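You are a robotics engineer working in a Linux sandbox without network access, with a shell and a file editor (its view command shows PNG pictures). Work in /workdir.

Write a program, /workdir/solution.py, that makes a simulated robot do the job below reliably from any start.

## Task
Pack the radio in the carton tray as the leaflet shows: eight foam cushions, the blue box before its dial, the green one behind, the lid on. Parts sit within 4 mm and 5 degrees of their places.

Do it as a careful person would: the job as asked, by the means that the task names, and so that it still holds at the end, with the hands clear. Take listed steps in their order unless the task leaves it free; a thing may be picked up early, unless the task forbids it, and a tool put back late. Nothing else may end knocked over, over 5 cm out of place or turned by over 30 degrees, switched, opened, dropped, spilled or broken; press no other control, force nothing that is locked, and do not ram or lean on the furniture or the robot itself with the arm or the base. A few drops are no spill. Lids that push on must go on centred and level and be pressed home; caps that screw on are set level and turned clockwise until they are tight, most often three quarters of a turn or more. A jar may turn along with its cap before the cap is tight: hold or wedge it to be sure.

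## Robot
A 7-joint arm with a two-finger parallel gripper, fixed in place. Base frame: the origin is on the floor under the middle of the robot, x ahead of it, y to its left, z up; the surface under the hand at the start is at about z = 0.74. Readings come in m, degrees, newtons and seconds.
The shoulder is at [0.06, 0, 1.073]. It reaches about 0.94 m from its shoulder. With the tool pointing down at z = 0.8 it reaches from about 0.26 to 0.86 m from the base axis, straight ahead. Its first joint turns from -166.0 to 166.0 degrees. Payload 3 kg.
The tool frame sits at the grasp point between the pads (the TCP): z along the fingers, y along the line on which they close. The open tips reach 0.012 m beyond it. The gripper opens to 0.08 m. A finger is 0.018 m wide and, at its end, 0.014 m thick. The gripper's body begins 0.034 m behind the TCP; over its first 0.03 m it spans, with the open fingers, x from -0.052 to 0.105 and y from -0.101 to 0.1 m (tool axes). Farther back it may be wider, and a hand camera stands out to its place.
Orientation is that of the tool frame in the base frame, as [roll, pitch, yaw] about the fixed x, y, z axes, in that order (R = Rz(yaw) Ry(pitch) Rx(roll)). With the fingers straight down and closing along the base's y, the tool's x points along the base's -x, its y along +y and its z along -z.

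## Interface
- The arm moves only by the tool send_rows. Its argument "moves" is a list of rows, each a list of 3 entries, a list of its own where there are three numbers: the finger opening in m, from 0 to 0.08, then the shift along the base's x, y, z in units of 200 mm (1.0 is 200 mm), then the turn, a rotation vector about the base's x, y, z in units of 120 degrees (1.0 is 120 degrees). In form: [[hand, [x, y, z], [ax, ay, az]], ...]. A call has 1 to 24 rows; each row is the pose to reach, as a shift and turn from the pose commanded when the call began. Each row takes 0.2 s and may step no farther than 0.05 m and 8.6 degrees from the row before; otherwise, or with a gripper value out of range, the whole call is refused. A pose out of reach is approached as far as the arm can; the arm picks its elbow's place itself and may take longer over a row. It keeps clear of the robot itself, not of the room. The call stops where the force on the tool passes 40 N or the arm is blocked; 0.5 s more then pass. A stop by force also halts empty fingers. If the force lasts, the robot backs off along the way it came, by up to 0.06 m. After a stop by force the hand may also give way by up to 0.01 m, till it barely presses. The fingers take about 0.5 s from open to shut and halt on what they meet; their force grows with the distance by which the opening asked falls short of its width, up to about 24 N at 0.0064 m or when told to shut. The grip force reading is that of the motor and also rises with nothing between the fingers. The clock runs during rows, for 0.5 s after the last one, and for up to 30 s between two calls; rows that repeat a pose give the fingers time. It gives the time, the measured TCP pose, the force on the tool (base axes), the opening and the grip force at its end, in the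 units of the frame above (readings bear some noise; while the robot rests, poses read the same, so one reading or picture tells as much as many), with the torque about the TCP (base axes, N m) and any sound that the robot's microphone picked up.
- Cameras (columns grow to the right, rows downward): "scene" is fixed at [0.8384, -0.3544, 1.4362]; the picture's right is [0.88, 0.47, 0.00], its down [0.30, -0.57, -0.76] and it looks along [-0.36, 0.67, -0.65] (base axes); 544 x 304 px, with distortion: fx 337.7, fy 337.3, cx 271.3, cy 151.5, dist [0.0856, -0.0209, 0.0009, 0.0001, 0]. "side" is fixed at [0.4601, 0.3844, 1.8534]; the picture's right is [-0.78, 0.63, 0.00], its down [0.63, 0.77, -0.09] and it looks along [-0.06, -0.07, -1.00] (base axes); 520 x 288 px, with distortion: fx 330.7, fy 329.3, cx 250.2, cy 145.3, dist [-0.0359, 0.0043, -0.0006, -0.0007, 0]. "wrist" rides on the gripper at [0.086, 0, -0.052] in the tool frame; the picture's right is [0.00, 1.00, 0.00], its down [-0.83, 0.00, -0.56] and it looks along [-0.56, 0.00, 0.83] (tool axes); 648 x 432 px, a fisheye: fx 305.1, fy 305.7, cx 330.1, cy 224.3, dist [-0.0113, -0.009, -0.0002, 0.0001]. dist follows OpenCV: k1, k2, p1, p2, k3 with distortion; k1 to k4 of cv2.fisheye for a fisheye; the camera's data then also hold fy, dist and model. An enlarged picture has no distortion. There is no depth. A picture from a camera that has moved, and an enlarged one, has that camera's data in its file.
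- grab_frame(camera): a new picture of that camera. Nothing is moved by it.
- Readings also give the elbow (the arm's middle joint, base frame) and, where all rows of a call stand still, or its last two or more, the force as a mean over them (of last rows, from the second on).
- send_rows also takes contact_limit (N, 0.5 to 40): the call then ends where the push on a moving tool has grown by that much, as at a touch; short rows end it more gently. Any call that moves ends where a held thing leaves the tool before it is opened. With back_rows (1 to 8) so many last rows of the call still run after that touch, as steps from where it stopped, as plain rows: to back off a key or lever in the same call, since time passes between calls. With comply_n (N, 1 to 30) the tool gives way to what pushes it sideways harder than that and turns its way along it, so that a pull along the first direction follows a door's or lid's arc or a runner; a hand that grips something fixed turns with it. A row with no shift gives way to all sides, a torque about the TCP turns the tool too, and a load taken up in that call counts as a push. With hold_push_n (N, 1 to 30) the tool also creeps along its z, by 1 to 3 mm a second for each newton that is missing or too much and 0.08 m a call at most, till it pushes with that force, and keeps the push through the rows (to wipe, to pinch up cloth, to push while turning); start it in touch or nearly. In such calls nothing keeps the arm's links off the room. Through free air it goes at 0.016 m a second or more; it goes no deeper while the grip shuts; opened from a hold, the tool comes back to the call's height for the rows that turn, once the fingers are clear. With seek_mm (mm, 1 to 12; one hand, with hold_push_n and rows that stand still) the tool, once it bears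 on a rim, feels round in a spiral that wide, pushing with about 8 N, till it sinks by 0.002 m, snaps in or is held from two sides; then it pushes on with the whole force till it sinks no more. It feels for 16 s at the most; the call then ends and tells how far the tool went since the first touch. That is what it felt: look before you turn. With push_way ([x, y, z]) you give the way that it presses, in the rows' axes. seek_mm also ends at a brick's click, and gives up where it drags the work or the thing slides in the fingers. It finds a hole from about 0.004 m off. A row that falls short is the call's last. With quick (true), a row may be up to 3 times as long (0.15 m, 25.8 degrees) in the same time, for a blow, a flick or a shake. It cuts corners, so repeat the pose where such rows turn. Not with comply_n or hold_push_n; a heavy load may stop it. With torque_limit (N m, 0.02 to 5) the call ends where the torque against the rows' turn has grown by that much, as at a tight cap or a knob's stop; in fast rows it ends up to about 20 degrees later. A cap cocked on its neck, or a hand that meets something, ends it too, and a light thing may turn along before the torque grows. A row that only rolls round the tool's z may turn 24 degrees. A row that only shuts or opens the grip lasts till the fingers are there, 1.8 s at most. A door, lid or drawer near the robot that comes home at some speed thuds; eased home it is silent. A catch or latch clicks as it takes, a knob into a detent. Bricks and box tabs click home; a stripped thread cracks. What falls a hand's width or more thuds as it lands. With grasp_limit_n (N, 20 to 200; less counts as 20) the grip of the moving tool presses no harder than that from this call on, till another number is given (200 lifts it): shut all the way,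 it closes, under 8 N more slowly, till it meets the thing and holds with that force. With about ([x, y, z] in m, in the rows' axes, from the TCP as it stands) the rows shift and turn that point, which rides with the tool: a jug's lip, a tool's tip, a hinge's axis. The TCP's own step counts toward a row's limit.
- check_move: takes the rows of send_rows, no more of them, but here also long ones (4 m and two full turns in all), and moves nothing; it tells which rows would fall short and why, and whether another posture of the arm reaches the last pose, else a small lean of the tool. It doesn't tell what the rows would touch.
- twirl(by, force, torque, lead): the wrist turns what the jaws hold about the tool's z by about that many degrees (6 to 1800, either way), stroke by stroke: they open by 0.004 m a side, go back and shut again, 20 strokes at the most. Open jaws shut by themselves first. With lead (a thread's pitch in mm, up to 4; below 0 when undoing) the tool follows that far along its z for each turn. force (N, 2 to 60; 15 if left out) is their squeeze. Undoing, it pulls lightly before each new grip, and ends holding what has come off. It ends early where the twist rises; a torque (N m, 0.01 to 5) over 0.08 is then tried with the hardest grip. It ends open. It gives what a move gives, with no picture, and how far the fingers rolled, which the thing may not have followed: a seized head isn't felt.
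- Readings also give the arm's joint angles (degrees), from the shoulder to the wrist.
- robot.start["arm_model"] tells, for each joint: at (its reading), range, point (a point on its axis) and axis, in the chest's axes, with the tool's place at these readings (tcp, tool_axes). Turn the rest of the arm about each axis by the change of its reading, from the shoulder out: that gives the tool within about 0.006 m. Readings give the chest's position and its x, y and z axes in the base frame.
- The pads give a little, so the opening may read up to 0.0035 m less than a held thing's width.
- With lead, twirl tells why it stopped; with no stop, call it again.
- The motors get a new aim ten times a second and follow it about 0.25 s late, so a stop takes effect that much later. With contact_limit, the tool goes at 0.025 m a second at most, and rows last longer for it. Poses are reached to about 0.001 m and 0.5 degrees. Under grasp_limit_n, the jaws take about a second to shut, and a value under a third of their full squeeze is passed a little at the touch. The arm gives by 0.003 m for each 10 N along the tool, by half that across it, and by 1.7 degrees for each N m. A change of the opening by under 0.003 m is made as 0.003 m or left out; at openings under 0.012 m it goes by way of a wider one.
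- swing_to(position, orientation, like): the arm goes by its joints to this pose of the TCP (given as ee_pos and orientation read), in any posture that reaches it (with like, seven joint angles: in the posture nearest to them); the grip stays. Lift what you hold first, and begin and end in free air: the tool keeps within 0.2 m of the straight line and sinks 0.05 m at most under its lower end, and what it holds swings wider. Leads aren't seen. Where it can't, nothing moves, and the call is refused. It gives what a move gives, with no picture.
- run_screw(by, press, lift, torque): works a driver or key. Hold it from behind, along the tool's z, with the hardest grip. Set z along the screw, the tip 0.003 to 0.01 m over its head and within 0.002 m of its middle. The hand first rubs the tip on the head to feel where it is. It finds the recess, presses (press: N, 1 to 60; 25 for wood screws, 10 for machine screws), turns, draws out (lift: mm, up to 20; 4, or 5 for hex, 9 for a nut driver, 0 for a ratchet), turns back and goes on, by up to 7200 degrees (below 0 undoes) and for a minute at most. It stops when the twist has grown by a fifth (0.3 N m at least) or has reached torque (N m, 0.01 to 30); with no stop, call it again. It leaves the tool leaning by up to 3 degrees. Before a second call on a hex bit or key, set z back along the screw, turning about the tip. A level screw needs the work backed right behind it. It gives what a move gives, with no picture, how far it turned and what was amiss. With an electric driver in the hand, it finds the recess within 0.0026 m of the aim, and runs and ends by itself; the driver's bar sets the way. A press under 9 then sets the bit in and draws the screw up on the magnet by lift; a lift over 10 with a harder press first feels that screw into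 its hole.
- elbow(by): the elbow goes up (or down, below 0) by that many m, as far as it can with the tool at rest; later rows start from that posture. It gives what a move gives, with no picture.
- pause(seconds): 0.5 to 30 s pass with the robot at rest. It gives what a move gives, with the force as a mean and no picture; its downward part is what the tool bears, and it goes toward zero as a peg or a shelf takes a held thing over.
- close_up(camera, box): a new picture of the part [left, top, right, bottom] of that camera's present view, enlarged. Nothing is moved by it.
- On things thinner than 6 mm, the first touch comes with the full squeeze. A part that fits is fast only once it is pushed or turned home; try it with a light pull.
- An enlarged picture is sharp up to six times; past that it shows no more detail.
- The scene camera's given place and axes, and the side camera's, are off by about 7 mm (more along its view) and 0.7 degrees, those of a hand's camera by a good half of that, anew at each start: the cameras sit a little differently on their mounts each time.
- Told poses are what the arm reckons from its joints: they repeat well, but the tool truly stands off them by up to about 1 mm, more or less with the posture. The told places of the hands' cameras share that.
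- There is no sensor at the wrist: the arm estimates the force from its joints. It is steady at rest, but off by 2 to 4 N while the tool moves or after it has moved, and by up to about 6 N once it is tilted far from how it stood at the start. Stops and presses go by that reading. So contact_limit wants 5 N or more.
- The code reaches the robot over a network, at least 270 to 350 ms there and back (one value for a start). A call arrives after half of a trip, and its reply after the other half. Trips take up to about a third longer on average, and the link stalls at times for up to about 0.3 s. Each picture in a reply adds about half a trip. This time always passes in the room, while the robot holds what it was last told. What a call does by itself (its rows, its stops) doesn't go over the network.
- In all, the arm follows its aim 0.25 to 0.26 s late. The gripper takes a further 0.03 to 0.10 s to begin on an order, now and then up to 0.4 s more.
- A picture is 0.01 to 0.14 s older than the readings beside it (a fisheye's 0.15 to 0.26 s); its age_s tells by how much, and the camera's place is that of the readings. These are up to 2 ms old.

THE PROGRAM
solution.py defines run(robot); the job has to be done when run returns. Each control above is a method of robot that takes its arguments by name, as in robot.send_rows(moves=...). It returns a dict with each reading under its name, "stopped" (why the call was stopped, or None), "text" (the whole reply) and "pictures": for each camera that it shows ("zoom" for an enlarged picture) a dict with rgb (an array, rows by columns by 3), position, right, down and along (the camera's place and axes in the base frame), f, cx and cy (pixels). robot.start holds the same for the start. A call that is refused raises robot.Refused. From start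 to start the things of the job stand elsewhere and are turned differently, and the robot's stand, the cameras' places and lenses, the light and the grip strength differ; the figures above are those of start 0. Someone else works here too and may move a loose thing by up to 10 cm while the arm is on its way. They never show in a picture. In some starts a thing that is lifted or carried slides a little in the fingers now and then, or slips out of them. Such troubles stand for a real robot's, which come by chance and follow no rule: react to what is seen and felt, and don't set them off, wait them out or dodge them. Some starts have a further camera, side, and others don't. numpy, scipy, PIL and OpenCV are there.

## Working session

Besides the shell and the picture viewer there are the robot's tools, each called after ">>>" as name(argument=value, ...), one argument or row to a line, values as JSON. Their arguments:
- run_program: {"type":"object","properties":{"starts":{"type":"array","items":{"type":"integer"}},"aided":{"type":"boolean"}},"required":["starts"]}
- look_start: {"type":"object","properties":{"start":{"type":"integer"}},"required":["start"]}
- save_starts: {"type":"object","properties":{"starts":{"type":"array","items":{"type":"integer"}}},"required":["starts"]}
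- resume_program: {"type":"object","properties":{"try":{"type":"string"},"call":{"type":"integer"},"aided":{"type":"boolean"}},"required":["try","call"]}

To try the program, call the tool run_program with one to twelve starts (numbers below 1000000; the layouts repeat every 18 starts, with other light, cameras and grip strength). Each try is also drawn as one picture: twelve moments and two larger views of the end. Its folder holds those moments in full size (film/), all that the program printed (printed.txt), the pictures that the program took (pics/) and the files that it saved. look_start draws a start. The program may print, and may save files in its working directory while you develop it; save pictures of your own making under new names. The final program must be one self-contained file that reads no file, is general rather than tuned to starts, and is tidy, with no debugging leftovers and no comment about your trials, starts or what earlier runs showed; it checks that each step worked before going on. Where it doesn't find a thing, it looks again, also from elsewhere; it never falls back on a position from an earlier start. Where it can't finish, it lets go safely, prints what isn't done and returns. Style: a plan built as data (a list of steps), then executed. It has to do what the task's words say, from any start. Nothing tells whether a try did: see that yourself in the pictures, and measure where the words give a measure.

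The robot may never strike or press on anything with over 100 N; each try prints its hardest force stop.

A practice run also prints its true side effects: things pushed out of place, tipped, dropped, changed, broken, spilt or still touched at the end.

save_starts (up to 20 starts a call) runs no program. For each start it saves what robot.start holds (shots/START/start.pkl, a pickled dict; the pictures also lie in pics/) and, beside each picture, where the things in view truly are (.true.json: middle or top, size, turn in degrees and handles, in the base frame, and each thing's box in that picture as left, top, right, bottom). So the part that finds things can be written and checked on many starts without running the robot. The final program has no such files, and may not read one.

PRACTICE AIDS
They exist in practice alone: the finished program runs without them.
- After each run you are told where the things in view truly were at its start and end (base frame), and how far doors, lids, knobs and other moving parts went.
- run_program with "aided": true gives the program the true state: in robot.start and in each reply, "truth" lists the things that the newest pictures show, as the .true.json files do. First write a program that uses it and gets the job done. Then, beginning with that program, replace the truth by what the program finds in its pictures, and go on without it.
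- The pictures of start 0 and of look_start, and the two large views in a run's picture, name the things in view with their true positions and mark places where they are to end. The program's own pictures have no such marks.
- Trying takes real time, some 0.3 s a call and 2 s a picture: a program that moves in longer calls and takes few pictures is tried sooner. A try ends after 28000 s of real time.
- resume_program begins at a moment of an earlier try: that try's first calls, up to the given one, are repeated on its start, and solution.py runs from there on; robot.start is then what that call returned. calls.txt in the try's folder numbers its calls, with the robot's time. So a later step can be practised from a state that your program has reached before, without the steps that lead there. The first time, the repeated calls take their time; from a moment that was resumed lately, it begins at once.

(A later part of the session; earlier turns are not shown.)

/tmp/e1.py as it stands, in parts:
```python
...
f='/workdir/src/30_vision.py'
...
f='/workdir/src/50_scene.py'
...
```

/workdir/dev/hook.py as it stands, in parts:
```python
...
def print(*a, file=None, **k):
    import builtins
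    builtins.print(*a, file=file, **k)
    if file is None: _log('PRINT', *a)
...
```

>>> run_program(
  starts=[3006,3007,3008,3009,3010,3011,3012,3013,3014,3015,3016,3017],
)

```text
start 3006: the program ran to its end; ended at 787 s after 341 calls; force stops 0; side effects: none; picture: runs/090_start3006/film.png
truly, at the start (base frame, m): shallow carton tray middle [0.51, 0.381, 0.757], turned 83.0 degrees; foam cushion cap middle [0.125, 0.545, 0.777], turned -43.0 degrees; foam cushion cap middle [0.192, 0.483, 0.777], turned 47.0 degrees; foam cushion cap middle [0.26, 0.421, 0.777], turned 137.0 degrees; foam cushion cap middle [0.328, 0.494, 0.777], turned -133.0 degrees; foam cushion cap middle [0.26, 0.556, 0.777], turned 179.0 degrees; foam cushion cap middle [0.193, 0.619, 0.777], turned -87.0 degrees; foam cushion cap middle [0.328, 0.63, 0.777], turned 5.0 degrees; foam cushion cap middle [0.396, 0.567, 0.777], turned 91.0 degrees; red table radio middle [0.565, 0.143, 0.802], turned 37.0 degrees; blue lead box middle [0.682, 0.042, 0.811], turned 44.0 degrees; green aerial box middle [0.712, 0.01, 0.811], turned 44.0 degrees; carton lid with a handle middle [0.757, 0.224, 0.773], turned -46.0 degrees; board for foam cushions middle [0.274, 0.571, 0.744], turned -43.0 degrees
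truly, at the end (base frame, m): shallow carton tray middle [0.509, 0.379, 0.757], turned 83.0 degrees; foam cushion cap middle [0.455, 0.314, 0.772], turned -7.0 degrees; foam cushion cap middle [0.472, 0.455, 0.772], turned -97.0 degrees; foam cushion cap middle [0.563, 0.444, 0.772], turned 173.0 degrees; foam cushion cap middle [0.546, 0.304, 0.772], turned 83.0 degrees; foam cushion cap middle [0.473, 0.454, 0.842], turned -64.0 degrees; foam cushion cap middle [0.457, 0.315, 0.842], turned 54.0 degrees; foam cushion cap middle [0.563, 0.443, 0.842], turned -153.0 degrees; foam cushion cap middle [0.547, 0.304, 0.842], turned 136.0 degrees; red table radio middle [0.51, 0.379, 0.815], turned 83.0 degrees; blue lead box middle [0.573, 0.373, 0.804], turned 83.0 degrees; green aerial box middle [0.445, 0.388, 0.804], turned 83.0 degrees; carton lid with a handle middle [0.51, 0.379, 0.872], turned 83.0 degrees; board for the radio middle [0.71, 0.165, 0.755], turned -46.0 degrees; leaflet for the packed radio middle [0.694, 0.586, 0.873], turned -46.0 degrees

start 3007: the program ran to its end; ended at 763 s after 341 calls; force stops 0; side effects: none; picture: runs/090_start3007/film.png
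truly, at the start (base frame, m): shallow carton tray middle [0.516, 0.423, 0.757], turned -25.0 degrees; foam cushion cap middle [0.172, 0.629, 0.777], turned -44.0 degrees; foam cushion cap middle [0.238, 0.565, 0.777], turned 46.0 degrees; foam cushion cap middle [0.305, 0.501, 0.777], turned 136.0 degrees; foam cushion cap middle [0.374, 0.573, 0.777], turned -134.0 degrees; foam cushion cap middle [0.308, 0.637, 0.777], turned 178.0 degrees; foam cushion cap middle [0.241, 0.701, 0.777], turned -88.0 degrees; foam cushion cap middle [0.377, 0.709, 0.777], turned 4.0 degrees; foam cushion cap middle [0.443, 0.645, 0.777], turned 90.0 degrees; red table radio middle [0.623, 0.172, 0.802], turned -7.0 degrees; blue lead box middle [0.715, 0.074, 0.811], turned 40.0 degrees; green aerial box middle [0.743, 0.041, 0.811], turned 40.0 degrees; carton lid with a handle middle [0.802, 0.251, 0.773], turned -50.0 degrees
truly, at the end (base frame, m): shallow carton tray middle [0.515, 0.423, 0.757], turned -24.0 degrees; foam cushion cap middle [0.56, 0.352, 0.772], turned 66.0 degrees; foam cushion cap middle [0.432, 0.41, 0.772], turned -24.0 degrees; foam cushion cap middle [0.469, 0.494, 0.772], turned -114.0 degrees; foam cushion cap middle [0.598, 0.435, 0.772], turned 156.0 degrees; foam cushion cap middle [0.561, 0.352, 0.842], turned 116.0 degrees; foam cushion cap middle [0.471, 0.493, 0.842], turned -75.0 degrees; foam cushion cap middle [0.599, 0.434, 0.842], turned -162.0 degrees; foam cushion cap middle [0.433, 0.411, 0.842], turned 21.0 degrees; red table radio middle [0.515, 0.423, 0.815], turned -25.0 degrees; blue lead box middle [0.488, 0.364, 0.804], turned -25.0 degrees; green aerial box middle [0.541, 0.481, 0.804], turned -25.0 degrees; carton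 lid with a handle middle [0.515, 0.422, 0.872], turned -25.0 degrees; board for the radio middle [0.751, 0.195, 0.755], turned -50.0 degrees; leaflet for the packed radio middle [0.739, 0.64, 0.873], turned -45.0 degrees

start 3008: the program ran to its end; ended at 933 s after 392 calls; force stops 0; side effects: none; picture: runs/090_start3008/film.png
truly, at the start (base frame, m): shallow carton tray middle [0.655, 0.389, 0.757], turned -29.0 degrees; foam cushion cap middle [0.236, 0.566, 0.777], turned -48.0 degrees; foam cushion cap middle [0.298, 0.498, 0.777], turned 42.0 degrees; foam cushion cap middle [0.36, 0.43, 0.777], turned 132.0 degrees; foam cushion cap middle [0.434, 0.497, 0.777], turned -138.0 degrees; foam cushion cap middle [0.372, 0.565, 0.777], turned 174.0 degrees; foam cushion cap middle [0.31, 0.633, 0.777], turned -92.0 degrees; foam cushion cap middle [0.445, 0.633, 0.777], turned 0.0 degrees; foam cushion cap middle [0.507, 0.565, 0.777], turned 87.0 degrees; red table radio middle [0.693, 0.085, 0.802], turned -11.0 degrees; blue lead box middle [0.794, -0.016, 0.811], turned 43.0 degrees; green aerial box middle [0.824, -0.049, 0.811], turned 43.0 degrees; carton lid with a handle middle [0.873, 0.164, 0.773], turned -47.0 degrees; board for foam cushions middle [0.386, 0.579, 0.744], turned -48.0 degrees
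truly, at the end (base frame, m): shallow carton tray middle [0.655, 0.389, 0.757], turned -28.0 degrees; foam cushion cap middle [0.696, 0.316, 0.772], turned 62.0 degrees; foam cushion cap middle [0.571, 0.382, 0.772], turned -28.0 degrees; foam cushion cap middle [0.614, 0.462, 0.772], turned -118.0 degrees; foam cushion cap middle [0.739, 0.396, 0.772], turned 152.0 degrees; foam cushion cap middle [0.74, 0.396, 0.842], turned -165.0 degrees; foam cushion cap middle [0.615, 0.462, 0.842], turned -78.0 degrees; foam cushion cap middle [0.697, 0.316, 0.842], turned 113.0 degrees; foam cushion cap middle [0.573, 0.382, 0.842], turned 18.0 degrees; red table radio middle [0.656, 0.389, 0.815], turned -28.0 degrees; blue lead box middle [0.626, 0.332, 0.804], turned -28.0 degrees; green aerial box middle [0.686, 0.445, 0.804], turned -28.0 degrees; carton lid with a handle middle [0.655, 0.389, 0.872], turned -28.0 degrees; board for the radio middle [0.824, 0.106, 0.755], turned -47.0 degrees; leaflet for the packed radio middle [0.814, 0.564, 0.873], turned -44.0 degrees

start 3009: the program ran to its end; ended at 778 s after 345 calls; force stops 0; side effects: none; picture: runs/090_start3009/film.png
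truly, at the start (base frame, m): shallow carton tray middle [0.475, 0.514, 0.757], turned -111.0 degrees; foam cushion cap middle [0.078, 0.685, 0.777], turned -50.0 degrees; foam cushion cap middle [0.138, 0.615, 0.777], turned 40.0 degrees; foam cushion cap middle [0.198, 0.545, 0.777], turned 130.0 degrees; foam cushion cap middle [0.274, 0.61, 0.777], turned -140.0 degrees; foam cushion cap middle [0.214, 0.68, 0.777], turned 172.0 degrees; foam cushion cap middle [0.154, 0.75, 0.777], turned -94.0 degrees; foam cushion cap middle [0.29, 0.745, 0.777], turned -2.0 degrees; foam cushion cap middle [0.35, 0.675, 0.777], turned 85.0 degrees; red table radio middle [0.582, 0.209, 0.802], turned 106.0 degrees; blue lead box middle [0.686, 0.113, 0.811], turned 45.0 degrees; green aerial box middle [0.717, 0.082, 0.811], turned 45.0 degrees; carton lid with a handle middle [0.757, 0.297, 0.773], turned -45.0 degrees; board for foam cushions middle [0.229, 0.693, 0.744], turned -50.0 degrees
truly, at the end (base frame, m): shallow carton tray middle [0.474, 0.514, 0.757], turned -110.0 degrees; foam cushion cap middle [0.407, 0.463, 0.772], turned -20.0 degrees; foam cushion cap middle [0.456, 0.596, 0.772], turned -110.0 degrees; foam cushion cap middle [0.542, 0.565, 0.772], turned 160.0 degrees; foam cushion cap middle [0.493, 0.432, 0.772], turned 70.0 degrees; foam cushion cap middle [0.457, 0.595, 0.842], turned -68.0 degrees; foam cushion cap middle [0.409, 0.463, 0.842], turned 31.0 degrees; foam cushion cap middle [0.542, 0.565, 0.842], turned -158.0 degrees; foam cushion cap middle [0.494, 0.432, 0.842], turned 115.0 degrees; red table radio middle [0.475, 0.513, 0.815], turned 70.0 degrees; blue lead box middle [0.535, 0.489, 0.804], turned 70.0 degrees; green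 aerial box middle [0.414, 0.535, 0.804], turned 70.0 degrees; carton lid with a handle middle [0.474, 0.513, 0.872], turned 70.0 degrees; board for the radio middle [0.711, 0.237, 0.755], turned -45.0 degrees; leaflet for the packed radio middle [0.671, 0.692, 0.873], turned -46.0 degrees

start 3010: the program ran to its end; ended at 799 s after 338 calls; force stops 0; side effects: none; picture: runs/090_start3010/film.png
truly, at the start (base frame, m): shallow carton tray middle [0.579, 0.498, 0.757], turned -44.0 degrees; foam cushion cap middle [0.188, 0.628, 0.777], turned -41.0 degrees; foam cushion cap middle [0.257, 0.568, 0.777], turned 49.0 degrees; foam cushion cap middle [0.326, 0.507, 0.777], turned 139.0 degrees; foam cushion cap middle [0.392, 0.582, 0.777], turned -131.0 degrees; foam cushion cap middle [0.323, 0.643, 0.777], turned -179.0 degrees; foam cushion cap middle [0.254, 0.703, 0.777], turned -85.0 degrees; foam cushion cap middle [0.389, 0.718, 0.777], turned 7.0 degrees; foam cushion cap middle [0.458, 0.657, 0.777], turned 93.0 degrees; red table radio middle [0.681, 0.18, 0.802], turned 132.0 degrees; blue lead box middle [0.76, 0.109, 0.811], turned 47.0 degrees; green aerial box middle [0.792, 0.079, 0.811], turned 47.0 degrees; carton lid with a handle middle [0.859, 0.262, 0.773], turned -26.0 degrees; board for foam cushions middle [0.336, 0.658, 0.744], turned -41.0 degrees
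truly, at the end (base frame, m): shallow carton tray middle [0.58, 0.497, 0.757], turned -44.0 degrees; foam cushion cap middle [0.6, 0.415, 0.772], turned 46.0 degrees; foam cushion cap middle [0.498, 0.513, 0.772], turned -44.0 degrees; foam cushion cap middle [0.561, 0.579, 0.772], turned -134.0 degrees; foam cushion cap middle [0.663, 0.481, 0.772], turned 136.0 degrees; foam cushion cap middle [0.6, 0.415, 0.842], turned 89.0 degrees; foam cushion cap middle [0.562, 0.578, 0.842], turned 56.0 degrees; foam cushion cap middle [0.663, 0.48, 0.842], turned 117.0 degrees; foam cushion cap middle [0.499, 0.513, 0.842], turned 52.0 degrees; red table radio middle [0.581, 0.497, 0.815], turned -44.0 degrees; blue lead box middle [0.536, 0.45, 0.804], turned 136.0 degrees; green aerial box middle [0.626, 0.541, 0.804], turned 136.0 degrees; carton lid with a handle middle [0.581, 0.497, 0.872], turned 136.0 degrees; board for foam cushions middle [0.336, 0.658, 0.744], turned -41.0 degrees; leaflet for the packed radio middle [0.741, 0.691, 0.873], turned -45.0 degrees

start 3011: the program ran to its end; ended at 769 s after 345 calls; force stops 0; side effects: none; picture: runs/090_start3011/film.png
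truly, at the start (base frame, m): shallow carton tray middle [0.569, 0.313, 0.757], turned -24.0 degrees; foam cushion cap middle [0.176, 0.44, 0.777], turned -35.0 degrees; foam cushion cap middle [0.251, 0.387, 0.777], turned 55.0 degrees; foam cushion cap middle [0.326, 0.334, 0.777], turned 145.0 degrees; foam cushion cap middle [0.384, 0.416, 0.777], turned -125.0 degrees; foam cushion cap middle [0.308, 0.469, 0.777], turned -173.0 degrees; foam cushion cap middle [0.233, 0.522, 0.777], turned -79.0 degrees; foam cushion cap middle [0.366, 0.55, 0.777], turned 13.0 degrees; foam cushion cap middle [0.441, 0.498, 0.777], turned 99.0 degrees; red table radio middle [0.6, 0.021, 0.802], turned -45.0 degrees; blue lead box middle [0.684, -0.062, 0.811], turned 45.0 degrees; green aerial box middle [0.715, -0.093, 0.811], turned 45.0 degrees; carton lid with a handle middle [0.754, 0.122, 0.773], turned -45.0 degrees; board for the radio middle [0.708, 0.062, 0.755], turned -45.0 degrees; leaflet for the packed radio middle [0.74, 0.5, 0.873], turned -44.0 degrees; board for foam cushions middle [0.32, 0.485, 0.744], turned -35.0 degrees
truly, at the end (base frame, m): shallow carton tray middle [0.568, 0.311, 0.757], turned -24.0 degrees; foam cushion cap middle [0.615, 0.241, 0.772], turned 66.0 degrees; foam cushion cap middle [0.485, 0.298, 0.772], turned -23.0 degrees; foam cushion cap middle [0.522, 0.382, 0.772], turned -114.0 degrees; foam cushion cap middle [0.651, 0.325, 0.772], turned 156.0 degrees; foam cushion cap middle [0.615, 0.241, 0.842], turned 110.0 degrees; foam cushion cap middle [0.522, 0.38, 0.842], turned -62.0 degrees; foam cushion cap middle [0.651, 0.324, 0.842], turned -170.0 degrees; foam cushion cap middle [0.486, 0.297, 0.842], turned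 29.0 degrees; red table radio middle [0.569, 0.311, 0.815], turned -24.0 degrees; blue lead box middle [0.541, 0.252, 0.804], turned -24.0 degrees; green aerial box middle [0.593, 0.369, 0.804], turned -24.0 degrees; carton lid with a handle middle [0.568, 0.31, 0.872], turned -23.0 degrees; board for the radio middle [0.708, 0.062, 0.755], turned -45.0 degrees; leaflet for the packed radio middle [0.74, 0.5, 0.873], turned -44.0 degrees

start 3012: the program ran to its end; ended at 842 s after 367 calls; force stops 0; side effects: none; picture: runs/090_start3012/film.png
truly, at the start (base frame, m): shallow carton tray middle [0.46, 0.366, 0.757], turned -88.0 degrees; foam cushion cap middle [0.093, 0.628, 0.777], turned -49.0 degrees; foam cushion cap middle [0.153, 0.559, 0.777], turned 41.0 degrees; foam cushion cap middle [0.213, 0.49, 0.777], turned 131.0 degrees; foam cushion cap middle [0.289, 0.555, 0.777], turned -139.0 degrees; foam cushion cap middle [0.228, 0.625, 0.777], turned 173.0 degrees; foam cushion cap middle [0.168, 0.694, 0.777], turned -93.0 degrees; foam cushion cap middle [0.304, 0.69, 0.777], turned -1.0 degrees; foam cushion cap middle [0.364, 0.621, 0.777], turned 85.0 degrees; red table radio middle [0.59, 0.133, 0.802], turned -61.0 degrees; blue lead box middle [0.677, 0.034, 0.811], turned 39.0 degrees; green aerial box middle [0.704, 0.0, 0.811], turned 39.0 degrees; carton lid with a handle middle [0.766, 0.21, 0.773], turned -51.0 degrees; board for the radio middle [0.714, 0.155, 0.755], turned -51.0 degrees
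truly, at the end (base frame, m): shallow carton tray middle [0.459, 0.365, 0.757], turned -88.0 degrees; foam cushion cap middle [0.416, 0.292, 0.772], turned 2.0 degrees; foam cushion cap middle [0.411, 0.434, 0.772], turned -88.0 degrees; foam cushion cap middle [0.502, 0.437, 0.772], turned -178.0 degrees; foam cushion cap middle [0.508, 0.296, 0.772], turned 92.0 degrees; foam cushion cap middle [0.416, 0.294, 0.842], turned 46.0 degrees; foam cushion cap middle [0.502, 0.437, 0.842], turned -133.0 degrees; foam cushion cap middle [0.507, 0.297, 0.842], turned 135.0 degrees; foam cushion cap middle [0.412, 0.434, 0.842], turned -43.0 degrees; red table radio middle [0.459, 0.365, 0.815], turned -88.0 degrees; blue lead box middle [0.394, 0.363, 0.804], turned 92.0 degrees; green aerial box middle [0.523, 0.367, 0.804], turned 92.0 degrees; carton lid with a handle middle [0.458, 0.363, 0.872], turned 92.0 degrees; board for the radio middle [0.714, 0.155, 0.755], turned -51.0 degrees; leaflet for the packed radio middle [0.679, 0.624, 0.873], turned -45.0 degrees

start 3013: the program ran to its end; ended at 842 s after 366 calls; force stops 0; side effects: none; picture: runs/090_start3013/film.png
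truly, at the start (base frame, m): shallow carton tray middle [0.612, 0.395, 0.757], turned 29.0 degrees; foam cushion cap middle [0.258, 0.552, 0.777], turned -37.0 degrees; foam cushion cap middle [0.332, 0.496, 0.777], turned 53.0 degrees; foam cushion cap middle [0.405, 0.441, 0.777], turned 143.0 degrees; foam cushion cap middle [0.465, 0.52, 0.777], turned -127.0 degrees; foam cushion cap middle [0.392, 0.576, 0.777], turned -175.0 degrees; foam cushion cap middle [0.319, 0.631, 0.777], turned -81.0 degrees; foam cushion cap middle [0.452, 0.655, 0.777], turned 11.0 degrees; foam cushion cap middle [0.526, 0.6, 0.777], turned 97.0 degrees; red table radio middle [0.766, 0.1, 0.802], turned -50.0 degrees; blue lead box middle [0.842, 0.01, 0.811], turned 40.0 degrees; green aerial box middle [0.87, -0.024, 0.811], turned 40.0 degrees; carton lid with a handle middle [0.927, 0.187, 0.773], turned -50.0 degrees; board for foam cushions middle [0.404, 0.592, 0.744], turned -37.0 degrees
truly, at the end (base frame, m): shallow carton tray middle [0.611, 0.395, 0.757], turned 29.0 degrees; foam cushion cap middle [0.526, 0.401, 0.772], turned -61.0 degrees; foam cushion cap middle [0.65, 0.47, 0.772], turned -151.0 degrees; foam cushion cap middle [0.571, 0.321, 0.772], turned 29.0 degrees; foam cushion cap middle [0.695, 0.39, 0.772], turned 119.0 degrees; foam cushion cap middle [0.695, 0.391, 0.842], turned 165.0 degrees; foam cushion cap middle [0.526, 0.401, 0.842], turned -14.0 degrees; foam cushion cap middle [0.651, 0.469, 0.842], turned -105.0 degrees; foam cushion cap middle [0.571, 0.322, 0.842], turned 72.0 degrees; red table radio middle [0.61, 0.396, 0.815], turned 29.0 degrees; blue lead box middle [0.643, 0.339, 0.804], turned 29.0 degrees; green aerial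 box middle [0.579, 0.453, 0.804], turned 29.0 degrees; carton lid with a handle middle [0.61, 0.394, 0.872], turned 29.0 degrees; board for foam cushions middle [0.404, 0.592, 0.744], turned -37.0 degrees; leaflet for the packed radio middle [0.858, 0.57, 0.873], turned -45.0 degrees

start 3014: the program ran to its end; ended at 781 s after 346 calls; force stops 0; side effects: none; picture: runs/090_start3014/film.png
truly, at the start (base frame, m): shallow carton tray middle [0.523, 0.368, 0.757], turned 124.0 degrees; foam cushion cap middle [0.054, 0.572, 0.777], turned -41.0 degrees; foam cushion cap middle [0.123, 0.511, 0.777], turned 49.0 degrees; foam cushion cap middle [0.192, 0.451, 0.777], turned 139.0 degrees; foam cushion cap middle [0.258, 0.526, 0.777], turned -131.0 degrees; foam cushion cap middle [0.189, 0.587, 0.777], turned -179.0 degrees; foam cushion cap middle [0.119, 0.647, 0.777], turned -85.0 degrees; foam cushion cap middle [0.255, 0.662, 0.777], turned 7.0 degrees; foam cushion cap middle [0.324, 0.601, 0.777], turned 93.0 degrees; red table radio middle [0.566, 0.09, 0.802], turned -50.0 degrees; blue lead box middle [0.642, 0.0, 0.811], turned 40.0 degrees; green aerial box middle [0.671, -0.034, 0.811], turned 40.0 degrees; carton lid with a handle middle [0.729, 0.177, 0.773], turned -50.0 degrees; leaflet for the packed radio middle [0.623, 0.6, 0.873], turned -46.0 degrees; board for the radio middle [0.678, 0.121, 0.755], turned -50.0 degrees
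truly, at the end (base frame, m): shallow carton tray middle [0.523, 0.368, 0.757], turned 126.0 degrees; foam cushion cap middle [0.527, 0.284, 0.772], turned 36.0 degrees; foam cushion cap middle [0.444, 0.399, 0.772], turned -54.0 degrees; foam cushion cap middle [0.519, 0.452, 0.772], turned -144.0 degrees; foam cushion cap middle [0.601, 0.338, 0.772], turned 126.0 degrees; foam cushion cap middle [0.446, 0.399, 0.842], turned -4.0 degrees; foam cushion cap middle [0.528, 0.285, 0.842], turned 79.0 degrees; foam cushion cap middle [0.519, 0.452, 0.842], turned -98.0 degrees; foam cushion cap middle [0.601, 0.338, 0.842], turned 167.0 degrees; red table radio middle [0.524, 0.369, 0.815], turned 126.0 degrees; blue lead box middle [0.575, 0.404, 0.804], turned 126.0 degrees; green aerial box middle [0.471, 0.329, 0.804], turned 126.0 degrees; carton lid with a handle middle [0.523, 0.367, 0.872], turned 126.0 degrees; leaflet for the packed radio middle [0.623, 0.6, 0.873], turned -46.0 degrees; board for foam cushions middle [0.202, 0.602, 0.744], turned -41.0 degrees; board for the radio middle [0.678, 0.121, 0.755], turned -50.0 degrees

start 3015: the program ran to its end; ended at 899 s after 378 calls; force stops 0; side effects: none; picture: runs/090_start3015/film.png
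truly, at the start (base frame, m): shallow carton tray middle [0.617, 0.341, 0.757], turned 50.0 degrees; foam cushion cap middle [0.291, 0.523, 0.777], turned -38.0 degrees; foam cushion cap middle [0.363, 0.466, 0.777], turned 52.0 degrees; foam cushion cap middle [0.436, 0.409, 0.777], turned 142.0 degrees; foam cushion cap middle [0.497, 0.488, 0.777], turned -128.0 degrees; foam cushion cap middle [0.425, 0.544, 0.777], turned -176.0 degrees; foam cushion cap middle [0.353, 0.601, 0.777], turned -82.0 degrees; foam cushion cap middle [0.487, 0.623, 0.777], turned 10.0 degrees; foam cushion cap middle [0.559, 0.566, 0.777], turned 96.0 degrees; red table radio middle [0.745, 0.13, 0.802], turned 107.0 degrees; blue lead box middle [0.832, 0.012, 0.811], turned 38.0 degrees; green aerial box middle [0.86, -0.022, 0.811], turned 38.0 degrees; carton lid with a handle middle [0.924, 0.187, 0.773], turned -52.0 degrees
truly, at the end (base frame, m): shallow carton tray middle [0.616, 0.341, 0.757], turned 52.0 degrees; foam cushion cap middle [0.536, 0.313, 0.772], turned -38.0 degrees; foam cushion cap middle [0.624, 0.425, 0.772], turned -128.0 degrees; foam cushion cap middle [0.609, 0.257, 0.772], turned 52.0 degrees; foam cushion cap middle [0.696, 0.368, 0.772], turned 142.0 degrees; foam cushion cap middle [0.696, 0.368, 0.842], turned -174.0 degrees; foam cushion cap middle [0.538, 0.312, 0.842], turned 8.0 degrees; foam cushion cap middle [0.624, 0.423, 0.842], turned -81.0 degrees; foam cushion cap middle [0.609, 0.257, 0.842], turned 95.0 degrees; red table radio middle [0.617, 0.34, 0.815], turned 52.0 degrees; blue lead box middle [0.668, 0.301, 0.804], turned 52.0 degrees; green aerial box middle [0.566, 0.382, 0.804], turned 52.0 degrees; carton lid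 with a handle middle [0.615, 0.34, 0.872], turned 52.0 degrees; board for the radio middle [0.871, 0.132, 0.755], turned -52.0 degrees

start 3016: the program ran to its end; ended at 820 s after 370 calls; force stops 0; side effects: none; picture: runs/090_start3016/film.png
truly, at the start (base frame, m): shallow carton tray middle [0.6, 0.341, 0.757], turned 85.0 degrees; foam cushion cap middle [0.239, 0.523, 0.777], turned -49.0 degrees; foam cushion cap middle [0.3, 0.454, 0.777], turned 41.0 degrees; foam cushion cap middle [0.36, 0.385, 0.777], turned 131.0 degrees; foam cushion cap middle [0.435, 0.45, 0.777], turned -139.0 degrees; foam cushion cap middle [0.375, 0.52, 0.777], turned 173.0 degrees; foam cushion cap middle [0.315, 0.589, 0.777], turned -93.0 degrees; foam cushion cap middle [0.45, 0.585, 0.777], turned -1.0 degrees; foam cushion cap middle [0.511, 0.516, 0.777], turned 85.0 degrees; red table radio middle [0.677, 0.095, 0.802], turned -124.0 degrees; blue lead box middle [0.792, 0.007, 0.811], turned 45.0 degrees; green aerial box middle [0.823, -0.024, 0.811], turned 45.0 degrees; carton lid with a handle middle [0.863, 0.191, 0.773], turned -45.0 degrees; board for the radio middle [0.817, 0.131, 0.755], turned -45.0 degrees
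truly, at the end (base frame, m): shallow carton tray middle [0.6, 0.341, 0.757], turned 86.0 degrees; foam cushion cap middle [0.549, 0.273, 0.772], turned -4.0 degrees; foam cushion cap middle [0.559, 0.415, 0.772], turned -94.0 degrees; foam cushion cap middle [0.65, 0.408, 0.772], turned 176.0 degrees; foam cushion cap middle [0.641, 0.267, 0.772], turned 86.0 degrees; foam cushion cap middle [0.55, 0.274, 0.842], turned 36.0 degrees; foam cushion cap middle [0.65, 0.408, 0.842], turned -142.0 degrees; foam cushion cap middle [0.641, 0.268, 0.842], turned 130.0 degrees; foam cushion cap middle [0.56, 0.414, 0.842], turned -49.0 degrees; red table radio middle [0.6, 0.341, 0.815], turned -94.0 degrees; blue lead box middle [0.535, 0.344, 0.804], turned 86.0 degrees; green aerial box middle [0.664, 0.337, 0.804], turned 86.0 degrees; carton lid with a handle middle [0.599, 0.339, 0.872], turned 86.0 degrees; board for the radio middle [0.817, 0.131, 0.755], turned -45.0 degrees; leaflet for the packed radio middle [0.762, 0.593, 0.873], turned -46.0 degrees

start 3017: the program ran to its end; ended at 782 s after 342 calls; force stops 0; side effects: none; picture: runs/090_start3017/film.png
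truly, at the start (base frame, m): shallow carton tray middle [0.46, 0.465, 0.757], turned 106.0 degrees; foam cushion cap middle [0.087, 0.666, 0.777], turned -35.0 degrees; foam cushion cap middle [0.162, 0.613, 0.777], turned 55.0 degrees; foam cushion cap middle [0.237, 0.56, 0.777], turned 145.0 degrees; foam cushion cap middle [0.295, 0.642, 0.777], turned -125.0 degrees; foam cushion cap middle [0.22, 0.695, 0.777], turned -173.0 degrees; foam cushion cap middle [0.145, 0.747, 0.777], turned -79.0 degrees; foam cushion cap middle [0.277, 0.776, 0.777], turned 13.0 degrees; foam cushion cap middle [0.353, 0.723, 0.777], turned 99.0 degrees; red table radio middle [0.595, 0.21, 0.802], turned -54.0 degrees; blue lead box middle [0.665, 0.115, 0.811], turned 36.0 degrees; green aerial box middle [0.692, 0.079, 0.811], turned 36.0 degrees; carton lid with a handle middle [0.763, 0.286, 0.773], turned -54.0 degrees; board for the radio middle [0.708, 0.234, 0.755], turned -54.0 degrees
truly, at the end (base frame, m): shallow carton tray middle [0.462, 0.462, 0.757], turned 106.0 degrees; foam cushion cap middle [0.436, 0.382, 0.772], turned 16.0 degrees; foam cushion cap middle [0.398, 0.518, 0.772], turned -74.0 degrees; foam cushion cap middle [0.525, 0.407, 0.772], turned 106.0 degrees; foam cushion cap middle [0.486, 0.543, 0.772], turned -164.0 degrees; foam cushion cap middle [0.437, 0.384, 0.842], turned 57.0 degrees; foam cushion cap middle [0.487, 0.544, 0.842], turned -118.0 degrees; foam cushion cap middle [0.524, 0.408, 0.842], turned 154.0 degrees; foam cushion cap middle [0.399, 0.52, 0.842], turned -34.0 degrees; red table radio middle [0.461, 0.463, 0.815], turned -74.0 degrees; blue lead box middle [0.4, 0.446, 0.804], turned 105.0 degrees; green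 aerial box middle [0.524, 0.479, 0.804], turned 106.0 degrees; carton lid with a handle middle [0.461, 0.463, 0.872], turned -74.0 degrees; board for foam cushions middle [0.231, 0.711, 0.744], turned -35.0 degrees; leaflet for the packed radio middle [0.724, 0.653, 0.873], turned -46.0 degrees
```

```bash
cd /workdir && cat > /tmp/ends2.py <<'EOF'
import numpy as np
# tray, lows, highs, radio, blue, green, lid : x y yaw
D={
3006:[(509,379,83),[(455,314,-7),(472,455,-97),(563,444,173),(546,304,83)],[(473,454),(457,315),(563,443),(547,304)],(510,379,83),(573,373,83),(445,388,83),(510,379,83)],
3007:[(515,423,-24),[(560,352,66),(432,410,-24),(469,494,-114),(598,435,156)],[(561,352),(471,493),(599,434),(433,411)],(515,423,-25),(488,364,-25),(541,481,-25),(515,422,-25)],
3008:[(655,389,-28),[(696,316,62),(571,382,-28),(614,462,-118),(739,396,152)],[(740,396),(615,462),(697,316),(573,382)],(656,389,-28),(626,332,-28),(686,445,-28),(655,389,-28)],
3009:[(474,514,-110),[(407,463,-20),(456,596,-110),(542,565,160),(493,432,70)],[(457,595),(409,463),(542,565),(494,432)],(475,513,70),(535,489,70),(414,535,70),(474,513,70)],
3010:[(580,497,-44),[(600,415,46),(498,513,-44),(561,579,-134),(663,481,136)],[(600,415),(562,578),(663,480),(499,513)],(581,497,-44),(536,450,136),(626,541,136),(581,497,136)],
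3011:[(568,311,-24),[(615,241,66),(485,298,-23),(522,382,-114),(651,325,156)],[(615,241),(522,380),(651,324),(486,297)],(569,311,-24),(541,252,-24),(593,369,-24),(568,310,-23)],
3012:[(459,365,-88),[(416,292,2),(411,434,-88),(502,437,-178),(508,296,92)],[(416,294),(502,437),(507,297),(412,434)],(459,365,-88),(394,363,92),(523,367,92),(458,363,92)],
3013:[(611,395,29),[(526,401,-61),(650,470,-151),(571,321,29),(695,390,119)],[(695,391),(526,401),(651,469),(571,322)],(610,396,29),(643,339,29),(579,453,29),(610,394,29)],
3014:[(523,368,126),[(527,284,36),(444,399,-54),(519,452,-144),(601,338,126)],[(446,399),(528,285),(519,452),(601,338)],(524,369,126),(575,404,126),(471,329,126),(523,367,126)],
3015:[(616,341,52),[(536,313,-38),(624,425,-128),(609,257,52),(696,368,142)],[(696,368),(538,312),(624,423),(609,257)],(617,340,52),(668,301,52),(566,382,52),(615,340,52)],
3016:[(600,341,86),[(549,273,-4),(559,415,-94),(650,408,176),(641,267,86)],[(550,274),(650,408),(641,268),(560,414)],(600,341,-94),(535,344,86),(664,337,86),(599,339,86)],
3017:[(462,462,106),[(436,382,16),(398,518,-74),(525,407,106),(486,543,-164)],[(437,384),(487,544),(524,408),(399,520)],(461,463,-74),(400,446,105),(524,479,106),(461,463,-74)]}
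for k,(t,lo,hi,r,b,g,l) in D.items():
    def loc(p,f):
        a=np.radians(f[2]); return np.array([[np.cos(a),np.sin(a)],[-np.sin(a),np.cos(a)]])@(np.array(p[:2])-f[:2])
    e=lambda p,goal: np.linalg.norm(abs(loc(p,t))-goal)
    yaw=max(abs((p[2]-t[2]+45)%90-45) for p in [*lo,r,b,g,l])
    print(k,'low %.1f high %.1f radio %.1f blue %.1f green %.1f lid %.1f yaw %d'%(max(e(p,(71,46)) for p in lo),max(e(p,(71,46)) for p in hi),e(r,(0,0)),e(b,(0,65)),e(g,(0,65)),e(l,(0,0)),yaw),'blue at dial:',loc(b,r)[1]<0)
EOF
python /tmp/ends2.py; cat runs/090_start*/printed.txt | head; cut -d' ' -f4- runs/090_start*/calls.txt | cut -c1-90 | sed 's/[0-9]\+/N/g' | sort | uniq -c | sort -rn | head -20; grep -H "left the tool\|thud" runs/090_start*/calls.txt | cut -c1-200
```

```text
3006 low 1.1 high 2.5 radio 1.0 blue 2.0 green 1.2 lid 1.0 yaw 0 blue at dial: True
3007 low 1.3 high 2.3 radio 0.0 blue 0.7 green 1.4 lid 1.0 yaw 1 blue at dial: True
3008 low 1.0 high 2.3 radio 1.0 blue 1.6 green 1.5 lid 0.0 yaw 0 blue at dial: True
3009 low 1.0 high 2.5 radio 1.4 blue 2.8 green 1.6 lid 1.0 yaw 0 blue at dial: True
3010 low 1.1 high 2.0 radio 1.0 blue 1.2 green 2.9 lid 1.0 yaw 0 blue at dial: True
3011 low 1.2 high 1.9 radio 1.0 blue 0.7 green 2.0 lid 1.0 yaw 1 blue at dial: True
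3012 low 0.7 high 1.6 radio 0.0 blue 0.3 green 1.0 lid 2.2 yaw 0 blue at dial: True
3013 low 0.9 high 1.9 radio 1.4 blue 1.0 green 1.2 lid 1.4 yaw 0 blue at dial: True
3014 low 1.0 high 2.0 radio 1.4 blue 2.3 green 1.0 lid 1.0 yaw 0 blue at dial: True
3015 low 0.6 high 2.4 radio 1.4 blue 0.8 green 1.6 lid 1.4 yaw 0 blue at dial: True
3016 low 1.0 high 1.4 radio 0.0 blue 1.5 green 1.0 lid 2.2 yaw 0 blue at dial: True
3017 low 1.6 high 3.0 radio 1.4 blue 2.0 green 1.0 lid 1.4 yaw 1 blue at dial: True
   3018 send_rows
   1157 grab_frame
     74 swing_to
     22 elbow
```

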